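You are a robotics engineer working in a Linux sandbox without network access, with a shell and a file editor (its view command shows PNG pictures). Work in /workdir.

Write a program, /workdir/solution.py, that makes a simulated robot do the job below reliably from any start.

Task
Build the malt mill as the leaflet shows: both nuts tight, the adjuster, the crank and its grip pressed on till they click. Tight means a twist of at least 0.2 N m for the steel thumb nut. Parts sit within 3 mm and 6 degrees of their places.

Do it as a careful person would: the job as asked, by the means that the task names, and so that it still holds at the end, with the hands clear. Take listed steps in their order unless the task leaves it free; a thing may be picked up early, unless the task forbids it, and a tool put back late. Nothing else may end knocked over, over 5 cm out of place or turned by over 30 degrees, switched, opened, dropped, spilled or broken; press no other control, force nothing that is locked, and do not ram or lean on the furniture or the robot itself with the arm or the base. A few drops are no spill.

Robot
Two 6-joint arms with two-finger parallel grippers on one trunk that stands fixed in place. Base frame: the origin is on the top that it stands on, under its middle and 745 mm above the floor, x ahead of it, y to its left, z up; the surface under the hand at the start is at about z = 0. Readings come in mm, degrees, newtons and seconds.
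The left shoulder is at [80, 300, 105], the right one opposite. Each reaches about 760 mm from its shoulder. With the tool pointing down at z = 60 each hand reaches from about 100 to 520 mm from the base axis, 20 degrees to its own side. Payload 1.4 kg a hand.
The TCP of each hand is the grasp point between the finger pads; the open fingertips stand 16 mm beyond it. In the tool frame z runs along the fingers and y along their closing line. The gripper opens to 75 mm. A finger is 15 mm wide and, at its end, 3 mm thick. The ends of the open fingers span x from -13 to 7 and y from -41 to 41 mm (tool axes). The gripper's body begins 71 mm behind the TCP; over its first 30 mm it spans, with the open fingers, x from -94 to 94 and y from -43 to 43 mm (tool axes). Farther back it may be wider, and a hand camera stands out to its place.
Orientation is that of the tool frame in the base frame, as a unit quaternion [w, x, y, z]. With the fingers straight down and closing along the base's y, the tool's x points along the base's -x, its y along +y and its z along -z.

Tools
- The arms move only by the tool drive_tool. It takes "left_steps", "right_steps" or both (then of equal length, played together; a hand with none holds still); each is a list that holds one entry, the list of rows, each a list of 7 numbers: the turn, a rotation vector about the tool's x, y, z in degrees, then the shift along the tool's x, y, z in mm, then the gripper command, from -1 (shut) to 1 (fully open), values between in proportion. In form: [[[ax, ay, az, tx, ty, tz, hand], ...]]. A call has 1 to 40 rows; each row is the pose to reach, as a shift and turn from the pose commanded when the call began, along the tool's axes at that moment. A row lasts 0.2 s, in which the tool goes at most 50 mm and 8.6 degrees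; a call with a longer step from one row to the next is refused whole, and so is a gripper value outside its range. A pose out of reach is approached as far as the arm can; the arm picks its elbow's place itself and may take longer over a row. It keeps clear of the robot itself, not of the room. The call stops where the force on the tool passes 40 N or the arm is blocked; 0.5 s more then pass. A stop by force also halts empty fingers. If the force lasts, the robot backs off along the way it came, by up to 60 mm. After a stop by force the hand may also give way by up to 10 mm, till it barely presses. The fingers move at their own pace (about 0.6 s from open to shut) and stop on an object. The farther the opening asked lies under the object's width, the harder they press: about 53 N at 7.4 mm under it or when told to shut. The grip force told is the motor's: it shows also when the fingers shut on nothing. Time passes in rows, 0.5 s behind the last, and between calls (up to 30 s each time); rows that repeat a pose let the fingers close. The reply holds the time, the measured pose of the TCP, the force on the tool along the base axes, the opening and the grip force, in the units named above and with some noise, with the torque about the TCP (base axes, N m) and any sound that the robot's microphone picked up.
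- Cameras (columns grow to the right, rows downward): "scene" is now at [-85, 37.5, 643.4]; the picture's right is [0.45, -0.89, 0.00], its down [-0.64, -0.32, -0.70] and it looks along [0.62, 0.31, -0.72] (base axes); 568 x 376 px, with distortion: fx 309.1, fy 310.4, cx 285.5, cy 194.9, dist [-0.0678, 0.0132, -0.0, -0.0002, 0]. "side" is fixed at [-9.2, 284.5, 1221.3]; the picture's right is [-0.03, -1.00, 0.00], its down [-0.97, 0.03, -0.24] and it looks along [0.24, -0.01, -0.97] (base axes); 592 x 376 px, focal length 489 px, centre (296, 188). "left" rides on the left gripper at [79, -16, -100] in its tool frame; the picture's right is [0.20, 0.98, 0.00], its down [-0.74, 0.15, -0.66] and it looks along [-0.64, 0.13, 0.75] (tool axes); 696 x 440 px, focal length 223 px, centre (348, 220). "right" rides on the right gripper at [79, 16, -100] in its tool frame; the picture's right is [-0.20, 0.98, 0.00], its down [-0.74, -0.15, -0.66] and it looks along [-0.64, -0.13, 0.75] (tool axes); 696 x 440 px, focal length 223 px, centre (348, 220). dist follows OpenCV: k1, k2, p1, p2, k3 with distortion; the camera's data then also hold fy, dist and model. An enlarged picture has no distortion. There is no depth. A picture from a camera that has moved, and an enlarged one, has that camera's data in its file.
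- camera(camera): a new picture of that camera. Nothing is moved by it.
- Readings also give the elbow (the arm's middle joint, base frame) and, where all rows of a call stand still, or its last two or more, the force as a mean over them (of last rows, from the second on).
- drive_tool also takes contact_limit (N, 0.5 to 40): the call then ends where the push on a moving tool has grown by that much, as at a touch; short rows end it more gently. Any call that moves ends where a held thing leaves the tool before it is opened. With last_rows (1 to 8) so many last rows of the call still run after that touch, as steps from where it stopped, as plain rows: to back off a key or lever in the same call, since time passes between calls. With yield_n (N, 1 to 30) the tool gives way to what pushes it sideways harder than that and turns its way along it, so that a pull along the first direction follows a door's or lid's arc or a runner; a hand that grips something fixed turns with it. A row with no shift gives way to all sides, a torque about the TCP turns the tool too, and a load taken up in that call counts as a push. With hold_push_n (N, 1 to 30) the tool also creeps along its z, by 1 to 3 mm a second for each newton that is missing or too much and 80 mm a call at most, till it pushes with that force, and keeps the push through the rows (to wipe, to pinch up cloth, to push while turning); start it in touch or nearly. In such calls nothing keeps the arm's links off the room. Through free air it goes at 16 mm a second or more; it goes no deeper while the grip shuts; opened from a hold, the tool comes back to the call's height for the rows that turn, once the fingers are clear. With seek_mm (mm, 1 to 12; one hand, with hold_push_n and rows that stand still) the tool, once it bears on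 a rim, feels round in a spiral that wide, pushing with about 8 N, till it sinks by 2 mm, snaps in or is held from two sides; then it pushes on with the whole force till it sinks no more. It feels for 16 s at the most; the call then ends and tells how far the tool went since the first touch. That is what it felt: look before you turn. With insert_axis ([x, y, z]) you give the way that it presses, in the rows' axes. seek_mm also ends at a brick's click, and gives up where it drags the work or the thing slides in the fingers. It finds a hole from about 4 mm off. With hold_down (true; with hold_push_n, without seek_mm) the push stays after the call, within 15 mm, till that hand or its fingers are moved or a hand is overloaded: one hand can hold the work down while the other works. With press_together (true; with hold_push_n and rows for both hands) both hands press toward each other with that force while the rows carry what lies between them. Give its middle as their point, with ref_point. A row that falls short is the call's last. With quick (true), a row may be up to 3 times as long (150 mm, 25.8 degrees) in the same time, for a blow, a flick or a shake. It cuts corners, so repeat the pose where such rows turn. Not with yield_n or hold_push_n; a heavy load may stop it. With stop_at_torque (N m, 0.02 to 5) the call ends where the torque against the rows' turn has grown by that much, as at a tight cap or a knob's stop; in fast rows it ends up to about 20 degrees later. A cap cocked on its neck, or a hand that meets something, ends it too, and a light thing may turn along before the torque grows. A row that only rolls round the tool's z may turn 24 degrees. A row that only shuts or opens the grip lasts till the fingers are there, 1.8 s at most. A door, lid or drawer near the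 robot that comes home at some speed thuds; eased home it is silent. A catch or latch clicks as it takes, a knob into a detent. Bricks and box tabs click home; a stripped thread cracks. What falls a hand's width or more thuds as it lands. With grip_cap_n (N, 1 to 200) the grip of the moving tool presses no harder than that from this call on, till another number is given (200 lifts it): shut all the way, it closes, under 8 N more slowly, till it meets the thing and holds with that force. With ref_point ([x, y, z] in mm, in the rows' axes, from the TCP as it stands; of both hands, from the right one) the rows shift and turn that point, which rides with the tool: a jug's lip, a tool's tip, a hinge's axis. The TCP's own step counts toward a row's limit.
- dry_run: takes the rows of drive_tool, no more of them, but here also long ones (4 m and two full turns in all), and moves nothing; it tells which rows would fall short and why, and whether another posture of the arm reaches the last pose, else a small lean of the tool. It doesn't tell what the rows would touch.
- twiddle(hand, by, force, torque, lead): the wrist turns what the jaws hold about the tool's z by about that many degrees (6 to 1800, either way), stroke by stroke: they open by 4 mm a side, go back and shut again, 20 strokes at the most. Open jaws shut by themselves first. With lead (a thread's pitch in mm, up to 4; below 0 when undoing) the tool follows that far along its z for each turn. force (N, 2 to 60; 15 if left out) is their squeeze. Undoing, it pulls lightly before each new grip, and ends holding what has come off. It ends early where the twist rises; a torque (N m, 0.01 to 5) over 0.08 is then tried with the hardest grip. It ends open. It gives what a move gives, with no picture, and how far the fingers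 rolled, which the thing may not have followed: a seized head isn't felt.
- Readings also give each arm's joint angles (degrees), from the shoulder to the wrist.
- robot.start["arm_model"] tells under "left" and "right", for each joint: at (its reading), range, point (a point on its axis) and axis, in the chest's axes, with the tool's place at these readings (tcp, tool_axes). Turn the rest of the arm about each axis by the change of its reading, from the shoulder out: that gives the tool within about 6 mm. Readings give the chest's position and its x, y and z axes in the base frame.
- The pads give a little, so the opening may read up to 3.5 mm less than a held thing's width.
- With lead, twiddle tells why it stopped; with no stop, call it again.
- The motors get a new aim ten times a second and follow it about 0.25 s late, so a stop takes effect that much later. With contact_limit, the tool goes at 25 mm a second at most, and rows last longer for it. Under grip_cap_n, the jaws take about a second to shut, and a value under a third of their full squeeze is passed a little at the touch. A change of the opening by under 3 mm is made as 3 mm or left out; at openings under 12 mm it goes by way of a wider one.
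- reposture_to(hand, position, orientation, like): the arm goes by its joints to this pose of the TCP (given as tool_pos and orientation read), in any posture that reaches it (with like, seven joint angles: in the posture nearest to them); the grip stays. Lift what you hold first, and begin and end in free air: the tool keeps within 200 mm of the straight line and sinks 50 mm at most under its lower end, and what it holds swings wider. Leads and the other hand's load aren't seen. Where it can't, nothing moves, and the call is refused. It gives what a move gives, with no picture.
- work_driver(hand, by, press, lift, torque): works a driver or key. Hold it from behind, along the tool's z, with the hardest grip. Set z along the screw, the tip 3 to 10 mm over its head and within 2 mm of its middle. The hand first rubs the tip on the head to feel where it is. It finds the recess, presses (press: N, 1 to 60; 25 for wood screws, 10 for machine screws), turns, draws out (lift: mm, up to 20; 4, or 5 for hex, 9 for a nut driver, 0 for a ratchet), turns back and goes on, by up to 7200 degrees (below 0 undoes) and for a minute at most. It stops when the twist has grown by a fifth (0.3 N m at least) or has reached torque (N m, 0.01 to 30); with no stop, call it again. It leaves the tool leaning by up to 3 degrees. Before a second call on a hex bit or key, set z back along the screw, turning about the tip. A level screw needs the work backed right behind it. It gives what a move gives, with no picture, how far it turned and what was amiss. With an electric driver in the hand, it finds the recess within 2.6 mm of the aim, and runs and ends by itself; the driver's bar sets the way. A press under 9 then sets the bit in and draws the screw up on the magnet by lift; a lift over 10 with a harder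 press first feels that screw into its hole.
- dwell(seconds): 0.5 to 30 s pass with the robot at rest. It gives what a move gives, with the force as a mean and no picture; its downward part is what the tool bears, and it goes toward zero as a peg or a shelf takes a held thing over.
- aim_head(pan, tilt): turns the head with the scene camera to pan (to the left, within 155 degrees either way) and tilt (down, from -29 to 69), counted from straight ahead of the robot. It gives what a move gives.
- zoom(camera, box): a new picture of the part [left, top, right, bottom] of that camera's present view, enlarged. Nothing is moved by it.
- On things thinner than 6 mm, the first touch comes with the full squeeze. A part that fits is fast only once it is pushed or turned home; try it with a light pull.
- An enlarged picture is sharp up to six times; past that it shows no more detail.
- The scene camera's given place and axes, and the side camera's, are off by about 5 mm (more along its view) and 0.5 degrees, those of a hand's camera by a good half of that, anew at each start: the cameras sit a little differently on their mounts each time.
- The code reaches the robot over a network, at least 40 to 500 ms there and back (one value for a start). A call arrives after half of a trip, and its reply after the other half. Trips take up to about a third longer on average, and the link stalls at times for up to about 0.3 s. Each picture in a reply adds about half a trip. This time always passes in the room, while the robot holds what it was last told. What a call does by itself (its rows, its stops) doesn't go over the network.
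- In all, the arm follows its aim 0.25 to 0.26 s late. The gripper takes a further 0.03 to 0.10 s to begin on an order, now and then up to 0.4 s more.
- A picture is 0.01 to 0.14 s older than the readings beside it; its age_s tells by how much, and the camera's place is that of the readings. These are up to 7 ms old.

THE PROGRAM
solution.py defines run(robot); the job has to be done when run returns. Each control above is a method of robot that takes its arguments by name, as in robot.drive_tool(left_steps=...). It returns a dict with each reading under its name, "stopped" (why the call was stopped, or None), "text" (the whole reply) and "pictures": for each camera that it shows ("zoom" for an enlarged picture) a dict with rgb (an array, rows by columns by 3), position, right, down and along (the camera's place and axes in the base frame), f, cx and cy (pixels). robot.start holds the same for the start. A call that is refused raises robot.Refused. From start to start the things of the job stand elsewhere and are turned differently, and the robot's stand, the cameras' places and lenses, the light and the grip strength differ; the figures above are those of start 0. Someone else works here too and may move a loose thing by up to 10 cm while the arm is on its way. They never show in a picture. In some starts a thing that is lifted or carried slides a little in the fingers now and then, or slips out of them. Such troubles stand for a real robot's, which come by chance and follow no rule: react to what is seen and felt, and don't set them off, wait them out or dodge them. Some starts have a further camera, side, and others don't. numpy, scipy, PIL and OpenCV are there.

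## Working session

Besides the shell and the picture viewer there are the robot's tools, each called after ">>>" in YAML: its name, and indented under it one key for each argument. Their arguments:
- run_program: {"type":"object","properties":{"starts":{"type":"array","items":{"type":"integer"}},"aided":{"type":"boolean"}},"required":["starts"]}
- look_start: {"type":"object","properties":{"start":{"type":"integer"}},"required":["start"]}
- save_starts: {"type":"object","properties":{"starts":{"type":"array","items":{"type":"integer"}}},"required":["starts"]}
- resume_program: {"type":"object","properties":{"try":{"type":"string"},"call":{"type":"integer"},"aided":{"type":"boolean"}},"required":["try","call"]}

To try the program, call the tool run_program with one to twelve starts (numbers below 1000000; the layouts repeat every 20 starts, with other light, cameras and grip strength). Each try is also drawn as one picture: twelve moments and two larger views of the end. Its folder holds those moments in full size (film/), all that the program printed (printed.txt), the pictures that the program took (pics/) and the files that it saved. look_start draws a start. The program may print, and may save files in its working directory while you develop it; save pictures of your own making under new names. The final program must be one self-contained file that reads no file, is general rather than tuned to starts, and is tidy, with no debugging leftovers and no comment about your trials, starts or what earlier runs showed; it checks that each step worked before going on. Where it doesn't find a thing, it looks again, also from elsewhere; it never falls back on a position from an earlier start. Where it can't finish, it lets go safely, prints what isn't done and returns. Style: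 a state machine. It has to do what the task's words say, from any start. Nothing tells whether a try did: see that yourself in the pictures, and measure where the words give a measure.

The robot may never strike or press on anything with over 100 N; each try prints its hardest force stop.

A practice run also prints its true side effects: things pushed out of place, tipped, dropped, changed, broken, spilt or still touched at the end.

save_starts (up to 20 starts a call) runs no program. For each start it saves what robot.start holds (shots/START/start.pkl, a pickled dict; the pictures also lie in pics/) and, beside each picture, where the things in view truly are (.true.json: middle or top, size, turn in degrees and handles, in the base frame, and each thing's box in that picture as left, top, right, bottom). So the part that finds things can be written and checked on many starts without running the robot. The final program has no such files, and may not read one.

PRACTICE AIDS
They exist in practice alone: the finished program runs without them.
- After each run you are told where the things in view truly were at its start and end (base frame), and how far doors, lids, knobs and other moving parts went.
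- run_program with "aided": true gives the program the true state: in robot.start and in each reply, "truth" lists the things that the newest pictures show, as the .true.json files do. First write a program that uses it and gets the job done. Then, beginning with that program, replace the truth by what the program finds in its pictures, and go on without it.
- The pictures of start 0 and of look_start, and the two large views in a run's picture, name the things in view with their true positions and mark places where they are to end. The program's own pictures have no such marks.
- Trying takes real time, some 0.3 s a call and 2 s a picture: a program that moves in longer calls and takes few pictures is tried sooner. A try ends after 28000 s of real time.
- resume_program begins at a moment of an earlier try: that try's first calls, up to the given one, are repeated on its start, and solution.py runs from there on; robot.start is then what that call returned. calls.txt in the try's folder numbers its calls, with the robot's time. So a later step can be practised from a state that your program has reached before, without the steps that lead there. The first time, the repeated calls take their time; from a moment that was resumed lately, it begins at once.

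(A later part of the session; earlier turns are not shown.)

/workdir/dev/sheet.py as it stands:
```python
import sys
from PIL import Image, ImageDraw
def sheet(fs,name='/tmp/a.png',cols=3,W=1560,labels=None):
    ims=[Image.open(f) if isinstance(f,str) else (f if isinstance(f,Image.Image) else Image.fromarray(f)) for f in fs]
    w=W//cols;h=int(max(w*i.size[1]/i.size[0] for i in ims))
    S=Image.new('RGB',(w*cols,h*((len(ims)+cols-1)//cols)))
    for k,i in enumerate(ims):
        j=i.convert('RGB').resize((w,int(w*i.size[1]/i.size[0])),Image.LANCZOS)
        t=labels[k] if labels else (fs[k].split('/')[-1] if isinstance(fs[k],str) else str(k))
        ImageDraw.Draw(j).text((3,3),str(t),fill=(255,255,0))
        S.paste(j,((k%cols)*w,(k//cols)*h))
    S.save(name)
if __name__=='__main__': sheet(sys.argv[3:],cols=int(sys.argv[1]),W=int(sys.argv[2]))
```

>>> run_program:
  starts: [301,302,304,305,306,307,308,312]

```text
start 301: the program ran to its end; ended at 2097 s after 1187 calls; force stops 0; side effects: none; picture: runs/030_start301/film.png
truly, at the start (base frame, mm): bronze bush middle [210.0, 488.0, 20.0], turned -38.0 degrees; bronze bush middle [226.0, 380.0, 20.0], turned -32.0 degrees; bronze bush middle [373.0, 532.0, 20.0], turned -87.0 degrees; bronze bush middle [275.0, 613.0, 20.0], turned -130.0 degrees; long drive roller middle [467.0, 652.0, 28.0], turned -101.0 degrees; short idler roller middle [473.0, 461.0, 28.0], turned 67.0 degrees; white thrust ring middle [230.0, 720.0, 5.0], turned 90.0 degrees; black spacer tube middle [470.0, 150.0, 59.0], turned -90.0 degrees; white thrust ring middle [182.0, 756.0, 5.0], turned -113.0 degrees; black spacer tube middle [470.0, 80.0, 59.0], turned -90.0 degrees; red end plate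 middle [460.0, 320.0, 27.0], turned -90.0 degrees; steel thumb nut middle [311.0, 175.0, 20.0], turned 19.0 degrees; steel thumb nut middle [292.0, 22.0, 20.0], turned 43.0 degrees; yellow gap adjuster middle [285.0, 76.0, 20.0], turned -177.0 degrees; green crank middle [385.0, 117.0, 23.0], turned 62.0 degrees; wooden crank grip middle [429.0, -88.0, 11.0], turned 33.0 degrees
truly, at the end (base frame, mm): bronze bush middle [314.0, 337.0, 41.0], turned -137.0 degrees; bronze bush middle [315.0, 304.0, 144.0], turned -113.0 degrees; bronze bush middle [315.0, 304.0, 41.0], turned -174.0 degrees; bronze bush middle [315.0, 337.0, 144.0], turned 157.0 degrees; long drive roller middle [315.0, 337.0, 106.0], turned 63.0 degrees; short idler roller middle [315.0, 304.0, 100.0], turned 111.0 degrees; white thrust ring middle [315.0, 338.0, 130.0], turned -41.0 degrees; black spacer tube middle [314.0, 381.0, 88.0], turned -99.0 degrees; white thrust ring middle [315.0, 304.0, 130.0], turned -179.0 degrees; black spacer tube middle [315.0, 260.0, 88.0], turned -35.0 degrees; red end plate middle [314.0, 320.0, 140.0], turned -91.0 degrees; steel thumb nut middle [314.0, 260.0, 153.0], turned -14.0 degrees; steel thumb nut middle [314.0, 380.0, 153.0], turned -10.0 degrees; yellow gap adjuster middle [315.0, 304.0, 163.0], turned -145.0 degrees; green crank middle [307.0, 387.0, 195.0], turned -82.0 degrees; wooden crank grip middle [300.0, 437.0, 223.0], turned -115.0 degrees
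The mill is built.

start 302: the program ran to its end; ended at 2546 s after 1326 calls; force stops 0; side effects: none; picture: runs/030_start302/film.png
truly, at the start (base frame, mm): bronze bush middle [215.0, 726.0, 8.0], turned -75.0 degrees; bronze bush middle [302.0, 451.0, 20.0], turned -155.0 degrees; bronze bush middle [391.0, 505.0, 20.0], turned -126.0 degrees; bronze bush middle [298.0, 498.0, 20.0], turned 162.0 degrees; long drive roller middle [467.0, 640.0, 28.0], turned 93.0 degrees; short idler roller middle [444.0, 699.0, 66.0], turned -112.0 degrees; white thrust ring middle [229.0, 456.0, 17.0], turned -12.0 degrees; black spacer tube middle [470.0, 150.0, 59.0], turned -90.0 degrees; black spacer tube middle [470.0, 80.0, 59.0], turned -90.0 degrees; red end plate middle [460.0, 320.0, 27.0], turned -90.0 degrees; steel thumb nut middle [297.0, 129.0, 20.0], turned -64.0 degrees; steel thumb nut middle [334.0, 185.0, 20.0], turned -38.0 degrees; yellow gap adjuster middle [299.0, 43.0, 20.0], turned 152.0 degrees; green crank middle [399.0, 80.0, 23.0], turned -69.0 degrees; wooden crank grip middle [154.0, 11.0, 11.0], turned 167.0 degrees; sugar drops carton middle [365.0, -270.0, 11.0], turned -86.0 degrees
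truly, at the end (base frame, mm): bronze bush middle [315.0, 304.0, 144.0], turned -113.0 degrees; bronze bush middle [314.0, 338.0, 144.0], turned -158.0 degrees; bronze bush middle [315.0, 336.0, 41.0], turned -108.0 degrees; bronze bush middle [315.0, 304.0, 41.0], turned -112.0 degrees; long drive roller middle [315.0, 337.0, 107.0], turned 94.0 degrees; short idler roller middle [316.0, 304.0, 100.0], turned -17.0 degrees; white thrust ring middle [316.0, 304.0, 130.0], turned -114.0 degrees; black spacer tube middle [314.0, 260.0, 88.0], turned -73.0 degrees; black spacer tube middle [315.0, 381.0, 88.0], turned -103.0 degrees; red end plate middle [314.0, 320.0, 140.0], turned -90.0 degrees; steel thumb nut middle [315.0, 380.0, 153.0], turned -137.0 degrees; steel thumb nut middle [315.0, 260.0, 153.0], turned -85.0 degrees; yellow gap adjuster middle [316.0, 304.0, 163.0], turned -174.0 degrees; green crank middle [301.0, 387.0, 194.0], turned -75.0 degrees; wooden crank grip middle [288.0, 436.0, 222.0], turned -9.0 degrees; sugar drops carton middle [365.0, -270.0, 11.0], turned -86.0 degrees
step 16: the grip does not go in
step 16: the seat of the grip is not where it was
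The mill is built.

start 304: the program ran to its end; ended at 3366 s after 1794 calls; force stops 0; side effects: none; picture: runs/030_start304/film.png
truly, at the start (base frame, mm): bronze bush middle [201.0, 704.0, 8.0], turned -104.0 degrees; bronze bush middle [303.0, 452.0, 20.0], turned 117.0 degrees; bronze bush middle [287.0, 676.0, 20.0], turned 103.0 degrees; bronze bush middle [297.0, 633.0, 20.0], turned 64.0 degrees; long drive roller middle [477.0, 645.0, 28.0], turned 97.0 degrees; short idler roller middle [448.0, 699.0, 66.0], turned -28.0 degrees; white thrust ring middle [404.0, 479.0, 17.0], turned 121.0 degrees; black spacer tube middle [470.0, 150.0, 59.0], turned -90.0 degrees; white thrust ring middle [355.0, 460.0, 17.0], turned -68.0 degrees; black spacer tube middle [470.0, 80.0, 59.0], turned -90.0 degrees; red end plate middle [460.0, 320.0, 27.0], turned -90.0 degrees; steel thumb nut middle [292.0, 172.0, 20.0], turned -104.0 degrees; steel thumb nut middle [411.0, 112.0, 20.0], turned 103.0 degrees; yellow gap adjuster middle [330.0, 20.0, 20.0], turned -143.0 degrees; green crank middle [370.0, 80.0, 46.0], turned 90.0 degrees; wooden crank grip middle [208.0, 70.0, 24.0], turned 176.0 degrees
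truly, at the end (base frame, mm): bronze bush middle [316.0, 338.0, 144.0], turned 157.0 degrees; bronze bush middle [315.0, 304.0, 41.0], turned 28.0 degrees; bronze bush middle [316.0, 304.0, 144.0], turned 22.0 degrees; bronze bush middle [316.0, 337.0, 41.0], turned 64.0 degrees; long drive roller middle [316.0, 338.0, 107.0], turned 164.0 degrees; short idler roller middle [316.0, 304.0, 100.0], turned 65.0 degrees; white thrust ring middle [315.0, 339.0, 130.0], turned 76.0 degrees; black spacer tube middle [315.0, 260.0, 88.0], turned -40.0 degrees; white thrust ring middle [316.0, 303.0, 130.0], turned -152.0 degrees; black spacer tube middle [316.0, 380.0, 88.0], turned -103.0 degrees; red end plate middle [315.0, 321.0, 140.0], turned -90.0 degrees; steel thumb nut middle [315.0, 260.0, 153.0], turned -127.0 degrees; steel thumb nut middle [315.0, 380.0, 153.0], turned 83.0 degrees; yellow gap adjuster middle [316.0, 304.0, 163.0], turned -120.0 degrees; green crank middle [314.0, 390.0, 194.0], turned -88.0 degrees; wooden crank grip middle [312.0, 440.0, 222.0], turned -102.0 degrees
step 15: stopped in row 6 (left hand): the held thing left the tool; the commanded pose is now the measured one
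step 16: the grip is not where it was
step 16: no grip is to be found
step 16: no grip is to be found
step 16: no grip is to be found
The mill is built.

start 305: the program ran to its end; ended at 1935 s after 814 calls; force stops 0; side effects: none; picture: runs/030_start305/film.png
truly, at the start (base frame, mm): bronze bush middle [323.0, 667.0, 20.0], turned -56.0 degrees; bronze bush middle [328.0, 465.0, 20.0], turned 8.0 degrees; bronze bush middle [229.0, 440.0, 20.0], turned -68.0 degrees; bronze bush middle [386.0, 482.0, 20.0], turned 145.0 degrees; long drive roller middle [469.0, 468.0, 28.0], turned 110.0 degrees; short idler roller middle [539.0, 636.0, 16.0], turned 1.0 degrees; white thrust ring middle [404.0, 658.0, 17.0], turned 79.0 degrees; black spacer tube middle [470.0, 150.0, 59.0], turned -90.0 degrees; white thrust ring middle [263.0, 545.0, 17.0], turned 65.0 degrees; black spacer tube middle [470.0, 80.0, 59.0], turned -90.0 degrees; red end plate middle [460.0, 320.0, 27.0], turned -90.0 degrees; steel thumb nut middle [398.0, 139.0, 20.0], turned 80.0 degrees; steel thumb nut middle [321.0, 27.0, 20.0], turned -67.0 degrees; yellow gap adjuster middle [421.0, 11.0, 20.0], turned 165.0 degrees; green crank middle [261.0, 72.0, 23.0], turned -8.0 degrees; wooden crank grip middle [442.0, 193.0, 23.0], turned 107.0 degrees
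truly, at the end (base frame, mm): bronze bush middle [322.0, 667.0, 20.0], turned -56.0 degrees; bronze bush middle [315.0, 303.0, 41.0], turned -68.0 degrees; bronze bush middle [315.0, 336.0, 41.0], turned 159.0 degrees; bronze bush middle [385.0, 482.0, 20.0], turned 145.0 degrees; long drive roller middle [315.0, 336.0, 106.0], turned 131.0 degrees; short idler roller middle [315.0, 302.0, 100.0], turned -165.0 degrees; white thrust ring middle [316.0, 336.0, 130.0], turned -7.0 degrees; black spacer tube middle [470.0, 150.0, 59.0], turned -90.0 degrees; white thrust ring middle [264.0, 547.0, 17.0], turned 65.0 degrees; black spacer tube middle [470.0, 80.0, 59.0], turned -90.0 degrees; red end plate middle [260.0, 540.0, 26.0], turned -30.0 degrees; steel thumb nut middle [398.0, 139.0, 20.0], turned 80.0 degrees; steel thumb nut middle [321.0, 27.0, 20.0], turned -67.0 degrees; yellow gap adjuster middle [421.0, 11.0, 20.0], turned 165.0 degrees; green crank middle [261.0, 72.0, 23.0], turned -7.0 degrees; wooden crank grip middle [442.0, 194.0, 23.0], turned 107.0 degrees
step 4: the short roller is not to be seen between the fingers
step 4: stopped in row 5 (left hand): the held thing left the tool; the commanded pose is now the measured one
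step 4: the short roller is not to be seen between the fingers
step 4: stopped in row 30 (left hand): the held thing left the tool; the commanded pose is now the measured one
step 6: the ring is gone from its place
step 6: no way to grasp the ring
step 6: the ring is gone from its place
step 6: no way to grasp the ring
step 6: the ring is gone from its place
step 6: the ring is gone from its place
step 6: the ring is gone from its place
step 6: the ring is gone from its place
step 6: the ring is gone from its place
Not done: ring, tube, tube, end plate, bush, bush, nut, nut, adjuster, crank, grip

start 306: the program ran to its end; ended at 2106 s after 1147 calls; force stops 0; side effects: none; picture: runs/030_start306/film.png
truly, at the start (base frame, mm): bronze bush middle [366.0, 658.0, 20.0], turned -51.0 degrees; bronze bush middle [211.0, 703.0, 10.0], turned -176.0 degrees; bronze bush middle [414.0, 587.0, 20.0], turned 70.0 degrees; bronze bush middle [343.0, 461.0, 20.0], turned 131.0 degrees; long drive roller middle [540.0, 425.0, 16.0], turned 5.0 degrees; short idler roller middle [446.0, 698.0, 66.0], turned -69.0 degrees; white thrust ring middle [335.0, 508.0, 17.0], turned -124.0 degrees; black spacer tube middle [470.0, 150.0, 59.0], turned -90.0 degrees; white thrust ring middle [151.0, 307.0, 5.0], turned 54.0 degrees; black spacer tube middle [470.0, 80.0, 59.0], turned -90.0 degrees; red end plate middle [460.0, 320.0, 27.0], turned -90.0 degrees; steel thumb nut middle [248.0, 60.0, 20.0], turned -158.0 degrees; steel thumb nut middle [410.0, 109.0, 20.0], turned -106.0 degrees; yellow gap adjuster middle [285.0, 144.0, 20.0], turned 156.0 degrees; green crank middle [370.0, 80.0, 46.0], turned 90.0 degrees; wooden crank grip middle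 [204.0, 153.0, 23.0], turned -7.0 degrees
truly, at the end (base frame, mm): bronze bush middle [315.0, 304.0, 41.0], turned -168.0 degrees; bronze bush middle [315.0, 304.0, 144.0], turned 162.0 degrees; bronze bush middle [315.0, 337.0, 144.0], turned 31.0 degrees; bronze bush middle [315.0, 336.0, 41.0], turned -33.0 degrees; long drive roller middle [315.0, 337.0, 106.0], turned 133.0 degrees; short idler roller middle [315.0, 304.0, 100.0], turned -39.0 degrees; white thrust ring middle [315.0, 305.0, 130.0], turned -94.0 degrees; black spacer tube middle [314.0, 260.0, 88.0], turned -39.0 degrees; black spacer tube middle [315.0, 381.0, 88.0], turned -104.0 degrees; red end plate middle [315.0, 320.0, 140.0], turned -90.0 degrees; steel thumb nut middle [315.0, 380.0, 153.0], turned 148.0 degrees; steel thumb nut middle [315.0, 260.0, 153.0], turned -153.0 degrees; yellow gap adjuster middle [315.0, 304.0, 163.0], turned 165.0 degrees; green crank middle [314.0, 388.0, 194.0], turned -89.0 degrees; wooden crank grip middle [314.0, 438.0, 223.0], turned -164.0 degrees; sugar drops carton middle [365.0, -270.0, 11.0], turned -86.0 degrees
The mill is built.

start 307: the program ran to its end; ended at 2145 s after 1260 calls; force stops 0; side effects: none; picture: runs/030_start307/film.png
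truly, at the start (base frame, mm): bronze bush middle [234.0, 468.0, 20.0], turned -127.0 degrees; bronze bush middle [394.0, 711.0, 8.0], turned 47.0 degrees; bronze bush middle [394.0, 526.0, 20.0], turned 22.0 degrees; bronze bush middle [217.0, 335.0, 20.0], turned 28.0 degrees; long drive roller middle [521.0, 484.0, 28.0], turned -24.0 degrees; short idler roller middle [430.0, 735.0, 16.0], turned -30.0 degrees; white thrust ring middle [345.0, 559.0, 17.0], turned -17.0 degrees; black spacer tube middle [470.0, 150.0, 59.0], turned -90.0 degrees; white thrust ring middle [278.0, 677.0, 17.0], turned 82.0 degrees; black spacer tube middle [470.0, 80.0, 59.0], turned -90.0 degrees; red end plate middle [460.0, 320.0, 27.0], turned -90.0 degrees; steel thumb nut middle [278.0, 164.0, 20.0], turned 71.0 degrees; steel thumb nut middle [278.0, 81.0, 20.0], turned -36.0 degrees; yellow gap adjuster middle [312.0, 40.0, 20.0], turned 90.0 degrees; green crank middle [394.0, 155.0, 23.0], turned 122.0 degrees; wooden crank grip middle [150.0, 121.0, 12.0], turned -46.0 degrees
truly, at the end (base frame, mm): bronze bush middle [315.0, 339.0, 144.0], turned -113.0 degrees; bronze bush middle [315.0, 305.0, 41.0], turned 24.0 degrees; bronze bush middle [315.0, 337.0, 41.0], turned 47.0 degrees; bronze bush middle [316.0, 305.0, 144.0], turned 22.0 degrees; long drive roller middle [315.0, 338.0, 107.0], turned -78.0 degrees; short idler roller middle [316.0, 305.0, 100.0], turned 113.0 degrees; white thrust ring middle [314.0, 339.0, 130.0], turned -80.0 degrees; black spacer tube middle [315.0, 381.0, 88.0], turned -105.0 degrees; white thrust ring middle [316.0, 305.0, 130.0], turned 122.0 degrees; black spacer tube middle [315.0, 260.0, 88.0], turned -42.0 degrees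; red end plate middle [315.0, 321.0, 140.0], turned -90.0 degrees; steel thumb nut middle [315.0, 260.0, 153.0], turned 31.0 degrees; steel thumb nut middle [315.0, 380.0, 153.0], turned -111.0 degrees; yellow gap adjuster middle [316.0, 305.0, 163.0], turned 121.0 degrees; green crank middle [306.0, 389.0, 194.0], turned -80.0 degrees; wooden crank grip middle [298.0, 439.0, 222.0], turned 174.0 degrees
step 10: the bush is not where it was
step 10: the bush is gone from its place
step 16: the grip is not where it was
The mill is built.

start 308: the program ran to its end; ended at 4766 s after 2223 calls; force stops 0; side effects: none; picture: runs/030_start308/film.png
truly, at the start (base frame, mm): bronze bush middle [355.0, 689.0, 20.0], turned -24.0 degrees; bronze bush middle [391.0, 545.0, 20.0], turned 86.0 degrees; bronze bush middle [205.0, 726.0, 8.0], turned 27.0 degrees; bronze bush middle [425.0, 700.0, 10.0], turned 13.0 degrees; long drive roller middle [455.0, 612.0, 46.0], turned 0.0 degrees; short idler roller middle [545.0, 677.0, 16.0], turned 180.0 degrees; white thrust ring middle [231.0, 408.0, 17.0], turned -63.0 degrees; black spacer tube middle [470.0, 150.0, 59.0], turned -90.0 degrees; white thrust ring middle [248.0, 599.0, 17.0], turned -152.0 degrees; black spacer tube middle [470.0, 80.0, 59.0], turned -90.0 degrees; red end plate middle [460.0, 320.0, 27.0], turned -90.0 degrees; steel thumb nut middle [248.0, 83.0, 20.0], turned 45.0 degrees; steel thumb nut middle [326.0, 12.0, 20.0], turned -134.0 degrees; yellow gap adjuster middle [417.0, 168.0, 20.0], turned -126.0 degrees; green crank middle [338.0, 105.0, 23.0], turned -158.0 degrees; wooden crank grip middle [512.0, 59.0, 23.0], turned 34.0 degrees
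truly, at the end (base frame, mm): bronze bush middle [316.0, 337.0, 144.0], turned -68.0 degrees; bronze bush middle [315.0, 337.0, 41.0], turned -95.0 degrees; bronze bush middle [316.0, 305.0, 41.0], turned 111.0 degrees; bronze bush middle [316.0, 305.0, 144.0], turned 8.0 degrees; long drive roller middle [316.0, 337.0, 106.0], turned 6.0 degrees; short idler roller middle [316.0, 305.0, 100.0], turned -138.0 degrees; white thrust ring middle [316.0, 337.0, 130.0], turned -139.0 degrees; black spacer tube middle [315.0, 381.0, 88.0], turned -86.0 degrees; white thrust ring middle [316.0, 304.0, 130.0], turned -126.0 degrees; black spacer tube middle [315.0, 261.0, 88.0], turned -27.0 degrees; red end plate middle [315.0, 321.0, 140.0], turned -90.0 degrees; steel thumb nut middle [315.0, 381.0, 153.0], turned -22.0 degrees; steel thumb nut middle [315.0, 261.0, 153.0], turned -76.0 degrees; yellow gap adjuster middle [316.0, 305.0, 163.0], turned 31.0 degrees; green crank middle [285.0, 379.0, 193.0], turned -54.0 degrees; wooden crank grip middle [512.0, 59.0, 23.0], turned 34.0 degrees
step 15: no crank is to be found
step 15: no crank is to be found
step 15: no crank is to be found
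step 15: no crank is to be found
step 15: the crank is gone from its place
step 15: no crank is to be found
step 15: no crank is to be found
step 15: no crank is to be found
step 15: no crank is to be found
Not done: crank, grip

start 312: the program ran to its end; ended at 1852 s after 747 calls; force stops 0; side effects: none; picture: runs/030_start312/film.png
truly, at the start (base frame, mm): bronze bush middle [359.0, 666.0, 20.0], turned -1.0 degrees; bronze bush middle [129.0, 335.0, 8.0], turned 2.0 degrees; bronze bush middle [189.0, 632.0, 20.0], turned -1.0 degrees; bronze bush middle [372.0, 446.0, 20.0], turned -122.0 degrees; long drive roller middle [458.0, 634.0, 28.0], turned 35.0 degrees; short idler roller middle [459.0, 579.0, 28.0], turned -146.0 degrees; white thrust ring middle [196.0, 572.0, 17.0], turned -31.0 degrees; black spacer tube middle [420.0, 150.0, 59.0], turned -90.0 degrees; white thrust ring middle [274.0, 727.0, 5.0], turned 49.0 degrees; black spacer tube middle [420.0, 80.0, 59.0], turned -90.0 degrees; red end plate middle [410.0, 320.0, 27.0], turned -90.0 degrees; steel thumb nut middle [257.0, 82.0, 20.0], turned -114.0 degrees; steel thumb nut middle [271.0, 32.0, 20.0], turned -25.0 degrees; yellow gap adjuster middle [283.0, 176.0, 20.0], turned 31.0 degrees; green crank middle [320.0, 80.0, 46.0], turned 90.0 degrees; wooden crank grip middle [86.0, 66.0, 11.0], turned -17.0 degrees
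truly, at the end (base frame, mm): bronze bush middle [265.0, 304.0, 41.0], turned -113.0 degrees; bronze bush middle [129.0, 335.0, 8.0], turned 2.0 degrees; bronze bush middle [266.0, 337.0, 144.0], turned -106.0 degrees; bronze bush middle [266.0, 337.0, 41.0], turned 143.0 degrees; long drive roller middle [266.0, 337.0, 106.0], turned 23.0 degrees; short idler roller middle [265.0, 305.0, 100.0], turned 165.0 degrees; white thrust ring middle [265.0, 305.0, 130.0], turned -119.0 degrees; black spacer tube middle [265.0, 380.0, 89.0], turned -43.0 degrees; white thrust ring middle [266.0, 337.0, 130.0], turned -19.0 degrees; black spacer tube middle [266.0, 260.0, 89.0], turned -5.0 degrees; red end plate middle [266.0, 321.0, 140.0], turned 90.0 degrees; steel thumb nut middle [257.0, 82.0, 20.0], turned -114.0 degrees; steel thumb nut middle [271.0, 32.0, 20.0], turned -25.0 degrees; yellow gap adjuster middle [283.0, 176.0, 20.0], turned 31.0 degrees; green crank middle [320.0, 80.0, 46.0], turned 90.0 degrees; wooden crank grip middle [86.0, 66.0, 11.0], turned -17.0 degrees
step 1: no way to grasp the bush
step 2: no way to grasp the bush
step 3: the part cannot be left there as it is held
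step 11: no way to grasp the bush
step 11: no way to grasp the bush
step 11: no way to grasp the bush
step 11: the bush is gone from its place
step 11: no way to grasp the bush
step 11: no way to grasp the bush
step 11: no place to look from
step 11: no way to grasp the bush
step 11: no way to grasp the bush
Not done: bush, nut, nut, adjuster, crank, grip
```

```bash
cd /workdir; cd runs; for s in 301 302 307; do echo == $s; awk '/^DONE 13/{f=1} f' 030_start$s/log.txt | grep -vE "^(STATE|near|sight|study|miss|shut|lifted|found|missing|search|mill)" | sed 's/\[0. 0. 0.\]//g; s/  */ /g' | cut -c1-120 | awk '/^go/{g=$0; n++; if(n%6==0)print; next} {if(g!="")print g; g=""; print}' | awk '/^DONE 14/{f=1} f||/^gauge|^DONE/' | head -70; done
```

```text
== 301
DONE 13 adjuster 1.24 1701.60 @951
gauge crank 0.38 [-0.6 -0.5 1.9 1.5 -0.2 1.9] [1.2 0.7] #306 @1045
gauge crank 0.42 [ 0.7 -0.2 -1.8 1.4 1. 0.3] [0.4 0.7] #309 @1056
DONE 14 crank 0.93 1909.80 @1056
PLAN 15 grip 15.40 23 33 tilt-25/123 z19 tilt59/-17 z244 True (0, 0) @1061
held 0.25/0.28/0.31 [ 0. -0.6 0. -0.4 0. -0.1] 21.10 #315 @1075
held 0.41/0.39/0.41 [-0.2 0.7 -0.3 0.6 0.3 0.4] 21.10 #316 @1078
held 0.41/0.41/0.41 [ 0. -0. 0. 0. -0. -0.1] 21.10 #317 #318 @1081
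offset 0.37 [ 0.2 -0. -0.7 -0.8 0.4 0.4] #319 #320 @1081
sway 0.55 [ 9.1 -0.1 0. ] #321 @1081
go 29.00 [1.4 0.8 0. ] [0.7 1. 4.7] 1.80 2 @1085
go 34.00 [2. 0.2 0. ] [0.2 0.4 1.8] 0.20 2 @1091
go 40.00 [2. 0.2 0. ] [ 0.4 -0.5 1.5] 0.10 2 @1094
held 0.44/0.45/0.45 [-0. -0. -0. 0.1 0. -0.1] 21.10 #322 #323 @1096
offset 0.37 [ 0.3 -0. -0.5 -0.6 0.7 0.2] #324 #325 @1096
sway 0.59 [ 5.9 0.1 -0. ] #326 @1096
go 29.00 [2. 0.1 0. ] [ 0.6 -0.2 1.4] 0.10 2 @1099
go -1.00 [2. 0.1 0. ] [ 0.5 -0.1 1.6] 0.50 2 @1103
press 4.57 [ 1.7 1.4 -0.8] [-0.4 0.6 4.3] 2 @1104
press 9.14 [ 1.5 2.8 -2. ] [0. 0.6 9.3] 2 @1105
ROBOT drive_tool heard: snap @1106
press 13.71 [ 2.1 2.5 -2.2] [ 0.5 1.5 12.7] 3 @1106
held 0.42/0.44/0.43 [ 0.3 -1.1 0.6 -0.3 -0.9 -1.5] 21.10 #327 #328 @1109
offset 0.33 [ 0. -0.1 -1.2 0.1 -0.3 1.1] #329 #330 @1109
sway 0.74 [ 1.4 0.5 -0. ] #331 @1109
held 0.42/0.40/0.40 [ 0. -0. 0. 0.3 -0. -0.3] 21.10 #332 #333 @1112
offset 0.33 [ 0. -0.1 -1. -0.2 0.2 0.7] #334 #335 @1112
sway 0.76 [ 1.5 0.4 -0. ] #336 @1112
held 0.45/0.42/0.44 [ 0. -0. 0.1 0. -0.1 -0.1] 21.10 #337 #338 @1115
offset 0.35 [ 0.1 -0.1 -0.9 -0.3 0.6 0.5] #339 #340 @1115
sway 0.73 [ 1.3 0.5 -0. ] #341 @1115
held 0.45/0.43/0.43 [ 0. -0.1 0.1 -0. -0.1 -0.1] 21.10 #342 #343 @1118
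offset 0.34 [ 0.1 -0.1 -0.7 -0.6 0.6 0.7] #344 #345 @1118
sway 0.75 [ 1.1 0.6 -0. ] #346 @1118
offset 0.36 [ 0.2 0. -0.5 -0.3 0.5 0.3] #347 #348 @1125
gauge grip 0.39 [-0.8 -0.7 -3. 2.9 1.1 -2.2] [1. 0.] #349 @1125
held 0.40/0.35/0.30 [-1.5 -5.4 1.8 -1.3 0. 1.4] 21.90 #353 #354 @1136
offset 0.00 [ 0. 0. 0. 0. 0. -0.] #355 #356 @1136
sway 0.26 [19.3 -2.1 0. ] #357 @1136
held 0.39/0.41/0.27 [-0.2 -1.7 0.3 -0.7 0.1 0.8] 21.90 #358 #359 @1139
offset 0.00 [ 0. 0. 0. 0. 0. -0.] #360 #361 @1139
sway 0.33 [10.7 0.8 -0. ] #362 @1139
held 0.43/0.30/0.30 [ 0.2 0.1 -0.3 0.1 -0.2 -0.1] 21.90 #363 #364 @1142
offset 0.00 [ 0. 0. 0. 0. 0. -0.] #365 #366 @1142
sway 0.12 [-12.1 0.2 -0. ] #367 @1142
held 0.41/0.30/0.45 [-0.1 -0.6 0.2 -0.3 0.2 0.4] 21.90 #368 #369 @1145
offset 0.00 [ 0. 0. 0. 0. 0. -0.] #370 #371 @1145
sway 0.11 [ 0.7 1.3 -0. ] #372 @1145
offset 0.00 [ 0. 0. 0. 0. 0. -0.] #373 #374 @1151
gauge grip 0.34 [-0.9 0.1 4. -6.3 0.9 1.8] [2. 0.] #375 @1151
offset 0.00 [ 0. 0. 0. 0. 0. -0.] #376 #377 @1154
gauge grip 0.32 [ 1.1 -0.5 4. -5.8 2.1 1.3] [1.9 0. ] #378 @1154
held 0.43/0.32/0.45 [-0.8 -1.1 0.8 0.1 -0.6 -1. ] 21.30 #382 #383 @1168
offset 0.32 [ 0.1 0. -0.2 0.7 0.7 -0.5] #384 #385 @1168
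sway 0.37 [14.1 -0.2 -0. ] #386 @1168
held 0.39/0.22/0.22 [-0.3 -1.3 0.6 -0.5 0.4 0.7] 21.10 #387 #388 @1171
offset 0.27 [-0. -0.1 0. -0.5 -0. 0.5] #389 #390 @1171
sway 0.39 [ 2.6 -0. -0. ] #391 @1171
held 0.40/0.24/0.21 [-0. -0.3 0.1 -0.1 0. 0.1] 21.10 #392 #393 @1174
offset 0.28 [-0. -0.1 0. -0.7 0. 0.4] #394 #395 @1174
sway 0.35 [-0.9 -0.3 -0. ] #396 @1174
offset 0.15 [-0. 0.1 -0.1 0.3 0.2 0.1] #397 #398 @1180
gauge grip 0.20 [ 0.3 -1. -5. 8.8 -0.1 28.1] [3.5 0. ] #399 @1180
offset 0.49 [ 0. -0.1 -0.2 -0.1 -0.2 0.4] #400 #401 @1183
gauge grip 0.35 [ 0.1 0.1 8. -14.7 0.7 0.4] [1.4 0. ] #402 @1183
DONE 15 grip 0.43 2088.60 @1183
== 302
DONE 13 adjuster 0.82 1921.20 @981
gauge crank 0.23 [-1.1 1.2 4.7 -0.8 0.8 3.1] [1.4 0.6] #294 @1044
gauge crank 0.33 [-2.3 1.4 3.8 0.3 -0.3 2.6] [0.9 0.4] #297 @1047
gauge crank 0.41 [0.3 0.2 0.6 0.5 0.5 1.2] [0.3 0.9] #300 @1059
gauge crank 0.46 [-0.4 -0. -0.3 0.3 0.1 1.3] [0.4 0.6] #303 @1062
DONE 14 crank 0.96 2087.00 @1062
PLAN 15 grip 16.22 23 33 tilt-30/74 z22 tilt59/-17 z219 True (0, 0) @1067
held 0.41/0.42/0.42 [-0.1 -0.3 -0.2 -1.5 0.5 0.7] 21.40 #309 @1078
held 0.47/0.47/0.47 [ 0. -0.2 0. -0.3 -0. 0.1] 21.40 #310 @1081
held 0.50/0.50/0.50 [-0. -0. -0. 0. 0. -0.] 21.40 #311 #312 @1084
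offset 0.37 [ 0.1 -0.1 -0.4 -1.6 -0.3 0.5] #313 #314 @1084
sway 0.40 [ 7. -0.3 -0. ] #315 @1084
go 34.00 [-0.9 1.9 0. ] [0.4 1.3 3.5] 1.00 2 @1088
go 14.00 [-0.8 1.8 0. ] [ 6.5 3.6 21.2] 5.70 2 @1094
go 40.00 [-0.8 1.8 0. ] [ 0.3 -1.1 0.8] -1.10 2 @1095
held 0.48/0.48/0.48 [-0. 0. -0. -0. 0. 0.1] 21.40 #316 #317 @1097
offset 0.35 [ 0.2 -0. -0.3 -1.5 0.3 0.2] #318 #319 @1097
sway 0.49 [ 3.6 0.8 -0. ] #320 @1097
go 29.00 [-0.5 0.2 0. ] [1.8 2.3 7.2] 2.70 2 @1102
go 40.00 [ 1.2 -0.4 0. ] [-1.1 1.6 0. ] [1.1 0.3 1.1] -1.60 2 @1108
go 40.00 [-1.2 0.4 0. ] [-0.3 0.2 0. ] [-0.3 -0.2 2.2] -0.50 2 @1114
go 39 [-0.4 -1.2 0. ] [-1. 0.9 0. ] [0.5 1.1 1.9] 0.70 2 @1120
go 39 [ 2.5 -0.8 0. ] [-0.9 2. 0. ] [0.2 0.2 0.5] -0.20 2 @1126
go 39 [-2.5 0.8 0. ] [-0.5 0.6 0. ] [-0.3 -0.2 -0. ] -0.20 2 @1132
go 40.00 [-2.5 0.8 0. ] [-0.7 0.5 0. ] [0.9 0.1 1.3] -0.40 2 @1135
held 0.48/0.48/0.48 [ 0. 0.1 0. 0.1 -0. -0. ] 21.20 #321 #322 @1137
offset 0.39 [ 0.1 -0.1 -0.4 -1.1 -0.1 0.5] #323 #324 @1137
sway 0.60 [12.3 -1.3 -0. ] #325 @1137
go 39 [-1.5 1.4 0. ] [0.3 0. 0.7] -0.50 2 @1140
go 29.00 [ 3.8 -1.2 0. ] [-1.4 1.7 0. ] [2.3 3.4 7.1] 2.30 2 @1146
go 29.00 [-3.8 1.2 0. ] [-1.3 1.4 0. ] [2.3 3.1 7.5] 1.60 2 @1152
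go 40.00 [-3.8 1.2 0. ] [-1.3 1.4 0. ] [ 0.5 -1.3 0.2] -0.40 2 @1153
TROUBLE 15 INSERT Trouble('the grip does not go in') @1153
held 0.43/0.40/0.40 [-0. 0. -0.1 -0.1 0.1 0.2] 21.20 #326 @1156
down [-0.9 2.4 0.9] -0.20 @1158
PLAN 15 grip 18.21 23 33 tilt11/-90 z32 tilt-79/-125 z228 True (0, 0) @1171
held 0.55/0.38/0.38 [-0.1 -0.5 0.3 -0.1 0.4 -0.3] 21.40 #334 @1186
held 0.56/0.31/0.40 [ 0. -0.1 -0.1 -0.2 0.1 0.2] 21.40 #335 @1188
held 0.55/0.40/0.40 [ 0. -0.2 -0.2 -0.1 0. 0.1] 21.40 #336 #337 @1191
offset 0.00 [ 0. 0. -0. 0. 0. -0.] #338 #339 @1191
sway 0.00 [18. -1.5 0. ] #340 @1191
TROUBLE 15 INSERT Trouble('the seat of the grip is not where it was') @1191
held 0.57/0.57/0.57 [-0. 0.3 0.1 0.2 -0.1 -0.4] 21.40 #341 @1194
down [-0.8 1.6 1.1] 0.70 @1196
PLAN 15 grip 17.11 23 33 tilt20/-30 z32 tilt-69/174 z217 True (0, 0) @1209
held 0.51/0.51/0.43 [-0. -0.1 0.1 -0.2 0.1 0.4] 21.20 #349 @1223
held 0.58/0.32/0.36 [ 0. -0.1 -0. -0. 0.1 -0. ] 21.20 #350 @1225
held 0.57/0.39/0.37 [ 0. -0.1 -0.1 -0.2 0.1 0.3] 21.20 #351 #352 @1228
offset 0.37 [ 0.1 -0.1 -0.1 -0.2 0.4 0.1] #353 #354 @1228
sway 0.49 [16.2 -1.5 0. ] #355 @1228
go 29.00 [-1.3 1.9 0. ] [-0.1 0. -0.3] 0.20 2 @1233
go -1.00 [-1.3 1.9 0. ] [1.6 0.8 3.2] 1.30 2 @1237
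press 4.57 [-0.9 2.3 -1. ] [ 0.1 -0.1 4.5] 2 @1238
press 9.14 [-1.4 3.7 -1. ] [ 0.9 0.9 10.5] 2 @1239
ROBOT drive_tool heard: snap @1240
press 13.71 [-3.5 4.7 -5.8] [ 1.5 0. 11.8] 3 @1240
held 0.48/0.41/0.42 [-0.1 0. 0.3 -0. 0. -0.1] 21.20 #356 #357 @1243
offset 0.00 [ 0. 0. 0. 0. 0. -0.] #358 #359 @1243
sway 0.45 [-10. 0.8 -0. ] #360 @1243
held 0.50/0.48/0.47 [-0.9 -7.9 2. 2.3 0.6 2. ] 21.20 #361 #362 @1246
offset 0.00 [ 0. 0. 0. 0. 0. -0.] #363 #364 @1246
sway 0.48 [-7.1 0.4 -0. ] #365 @1246
held 0.49/0.42/0.42 [-0. 0.6 0. 1.2 -0. -1.3] 21.20 #366 #367 @1249
offset 0.00 [ 0. 0. 0. 0. 0. -0.] #368 #369 @1249
sway 0.56 [ 1.4 0.6 -0. ] #370 @1249
held 0.50/0.50/0.42 [ 0. 0.1 -0. 0.4 -0.1 -0.4] 21.20 #371 #372 @1252
offset 0.00 [ 0. 0. 0. 0. 0. -0.] #373 #374 @1252
sway 0.55 [ 4.3 0.2 -0. ] #375 @1252
offset 0.00 [ 0. 0. 0. 0. 0. -0.] #376 #377 @1259
gauge grip 0.24 [ -0.5 -0.3 8. -12.9 -2.5 13.3] [2. 0.] #378 @1259
== 307
DONE 13 adjuster 0.37 1769.60 @1051
gauge crank 0.24 [-0.5 -0.2 4. 0.1 1.1 2.9] [0.9 0.6] #311 @1140
gauge crank 0.38 [-3. -0.3 1.4 0.6 0.1 2.7] [0.5 0.5] #314 @1143
gauge crank 0.46 [ 0. 0.1 0.2 -0.3 0.2 2.3] [0.9 0.8] #317 @1154
gauge crank 0.35 [0.3 0.2 0.5 0.6 0.4 1.4] [0.6 0.7] #320 @1157
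DONE 14 crank 1.71 1982.30 @1157
PLAN 15 grip 17.36 23 33 tilt-21/133 z22 tilt69/-17 z224 True (0, 0) @1162
held 0.47/0.47/0.47 [ 0. -0. 0. -1. -0. -0.1] 21.80 #326 @1175
held 0.50/0.51/0.51 [-0. -0.1 -0. -0.2 0.1 0.1] 21.80 #327 @1178
held 0.55/0.55/0.55 [-0. -0.1 -0. -0. 0. -0. ] 21.80 #328 #329 @1181
offset 0.40 [ 0.1 0.1 0.1 -1.5 -1.4 -0.2] #330 #331 @1181
sway 0.47 [ 4.6 0.6 -0. ] #332 @1181
go 29.00 [-0.8 -0.1 0. ] [1. 1.3 4.6] 1.60 2 @1185
go 34.00 [ 0.6 -1.2 0. ] [0.2 0.3 2.5] -0.50 2 @1191
go -1.00 [ 0.6 -1.2 0. ] [-0.1 -0.4 3.6] -0.20 2 @1196
press 4.57 [-0.9 3. -2. ] [0.2 1.5 3.9] 2 @1197
press 9.14 [-1. 4.8 -2.4] [0.3 2.6 8.3] 2 @1198
ROBOT drive_tool heard: snap @1199
press 13.71 [-0.8 5.2 -3.2] [ 0.7 2.1 13.4] 3 @1199
held 0.53/0.36/0.53 [-0.1 0.7 -0.2 0.2 0.1 0.3] 21.80 #333 #334 @1202
offset 0.35 [-0.1 0. -0. -1.2 -1.2 0.3] #335 #336 @1202
sway 0.66 [-0.6 1.9 -0. ] #337 @1202
offset 0.38 [ 0.1 -0. 0.2 -0.6 -0.7 0. ] #338 #339 @1208
gauge grip 0.24 [ 0.7 0.7 -5. 7.7 -0.2 24.8] [2. 0.] #340 @1208
offset 0.30 [-0. 0. 0.3 -1. -0.9 -0. ] #341 #342 @1211
gauge grip 0.36 [-1.4 -0.2 1. -2.6 2.6 -1.1] [1. 0.] #343 @1211
held 0.46/0.45/0.45 [-0.7 -1.2 1. 0.3 0.2 -0.7] 21.40 #347 #348 @1223
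offset 0.24 [-0.1 0. 0.1 -0.2 -0.3 0.6] #349 #350 @1223
sway 0.44 [-12. 0.5 -0. ] #351 @1223
held 0.46/0.49/0.49 [-0.1 0.4 0.2 0.1 0.1 -0.5] 21.10 #352 #353 @1226
offset 0.29 [-0.1 0. 0.1 -0.4 -1.1 0.4] #354 #355 @1226
sway 0.47 [11.1 2.3 -0. ] #356 @1226
held 0.43/0.48/0.49 [ 0.4 1.2 -0.7 -0.3 -0.2 -0.4] 21.10 #357 #358 @1229
offset 0.32 [-0.2 -0. 0.2 -0.8 -1.1 0.4] #359 #360 @1229
sway 0.55 [10.8 1.5 -0. ] #361 @1229
held 0.46/0.45/0.40 [-0.1 -1.3 0.1 -0. 0. 0.3] 21.10 #362 #363 @1232
offset 0.22 [-0. -0. -0.1 -0.3 0.6 0.1] #364 #365 @1232
sway 0.44 [16.2 0.5 -0. ] #366 @1232
offset 0.00 [ 0. 0. 0. 0. 0. -0.] #367 #368 @1239
gauge grip 0.38 [ 0.8 -2.4 13. -18.8 -0. 0.7] [1.3 0. ] #369 @1239
TROUBLE 15 PRESS Trouble('the grip is not where it was') @1244
offset 0.36 [-0.1 0.1 0.1 0.7 0.5 -0.6] #374 #375 @1253
gauge grip 0.21 [ 0.6 -1.6 14. -22.1 -2.2 3.2] [0.6 0. ] #376 @1253
offset 0.00 [ 0. 0. -0. 0. 0. -0.] #377 #378 @1256
gauge grip 0.44 [ -0.8 -0.3 10. -17.2 1.6 -0.9] [0.6 0. ] #379 @1256
DONE 15 grip -0.95 2138.60 @1256
```

```bash
cd /workdir/runs/030_start301/ov; python /workdir/dev/sheet.py 3 600 309.jpg 319.jpg 321.jpg 326.jpg 344.jpg 346.jpg 347.jpg 349.jpg 357.jpg
```

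```text
(no output)
```

View /tmp/a.png

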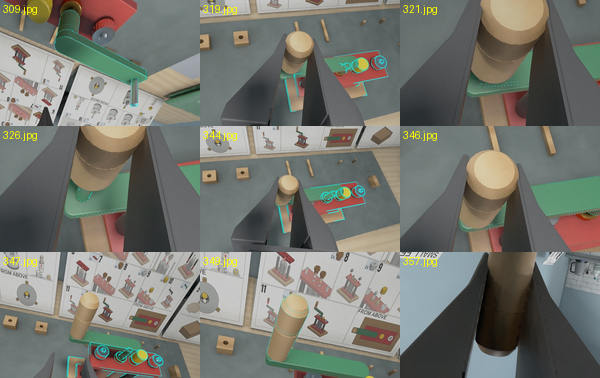

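```bash
cd /workdir/runs/030_start301/ov; python /workdir/dev/sheet.py 2 1392 309.jpg 319.jpg 321.jpg 326.jpg 346.jpg 349.jpg
```

```text
(no output)
```

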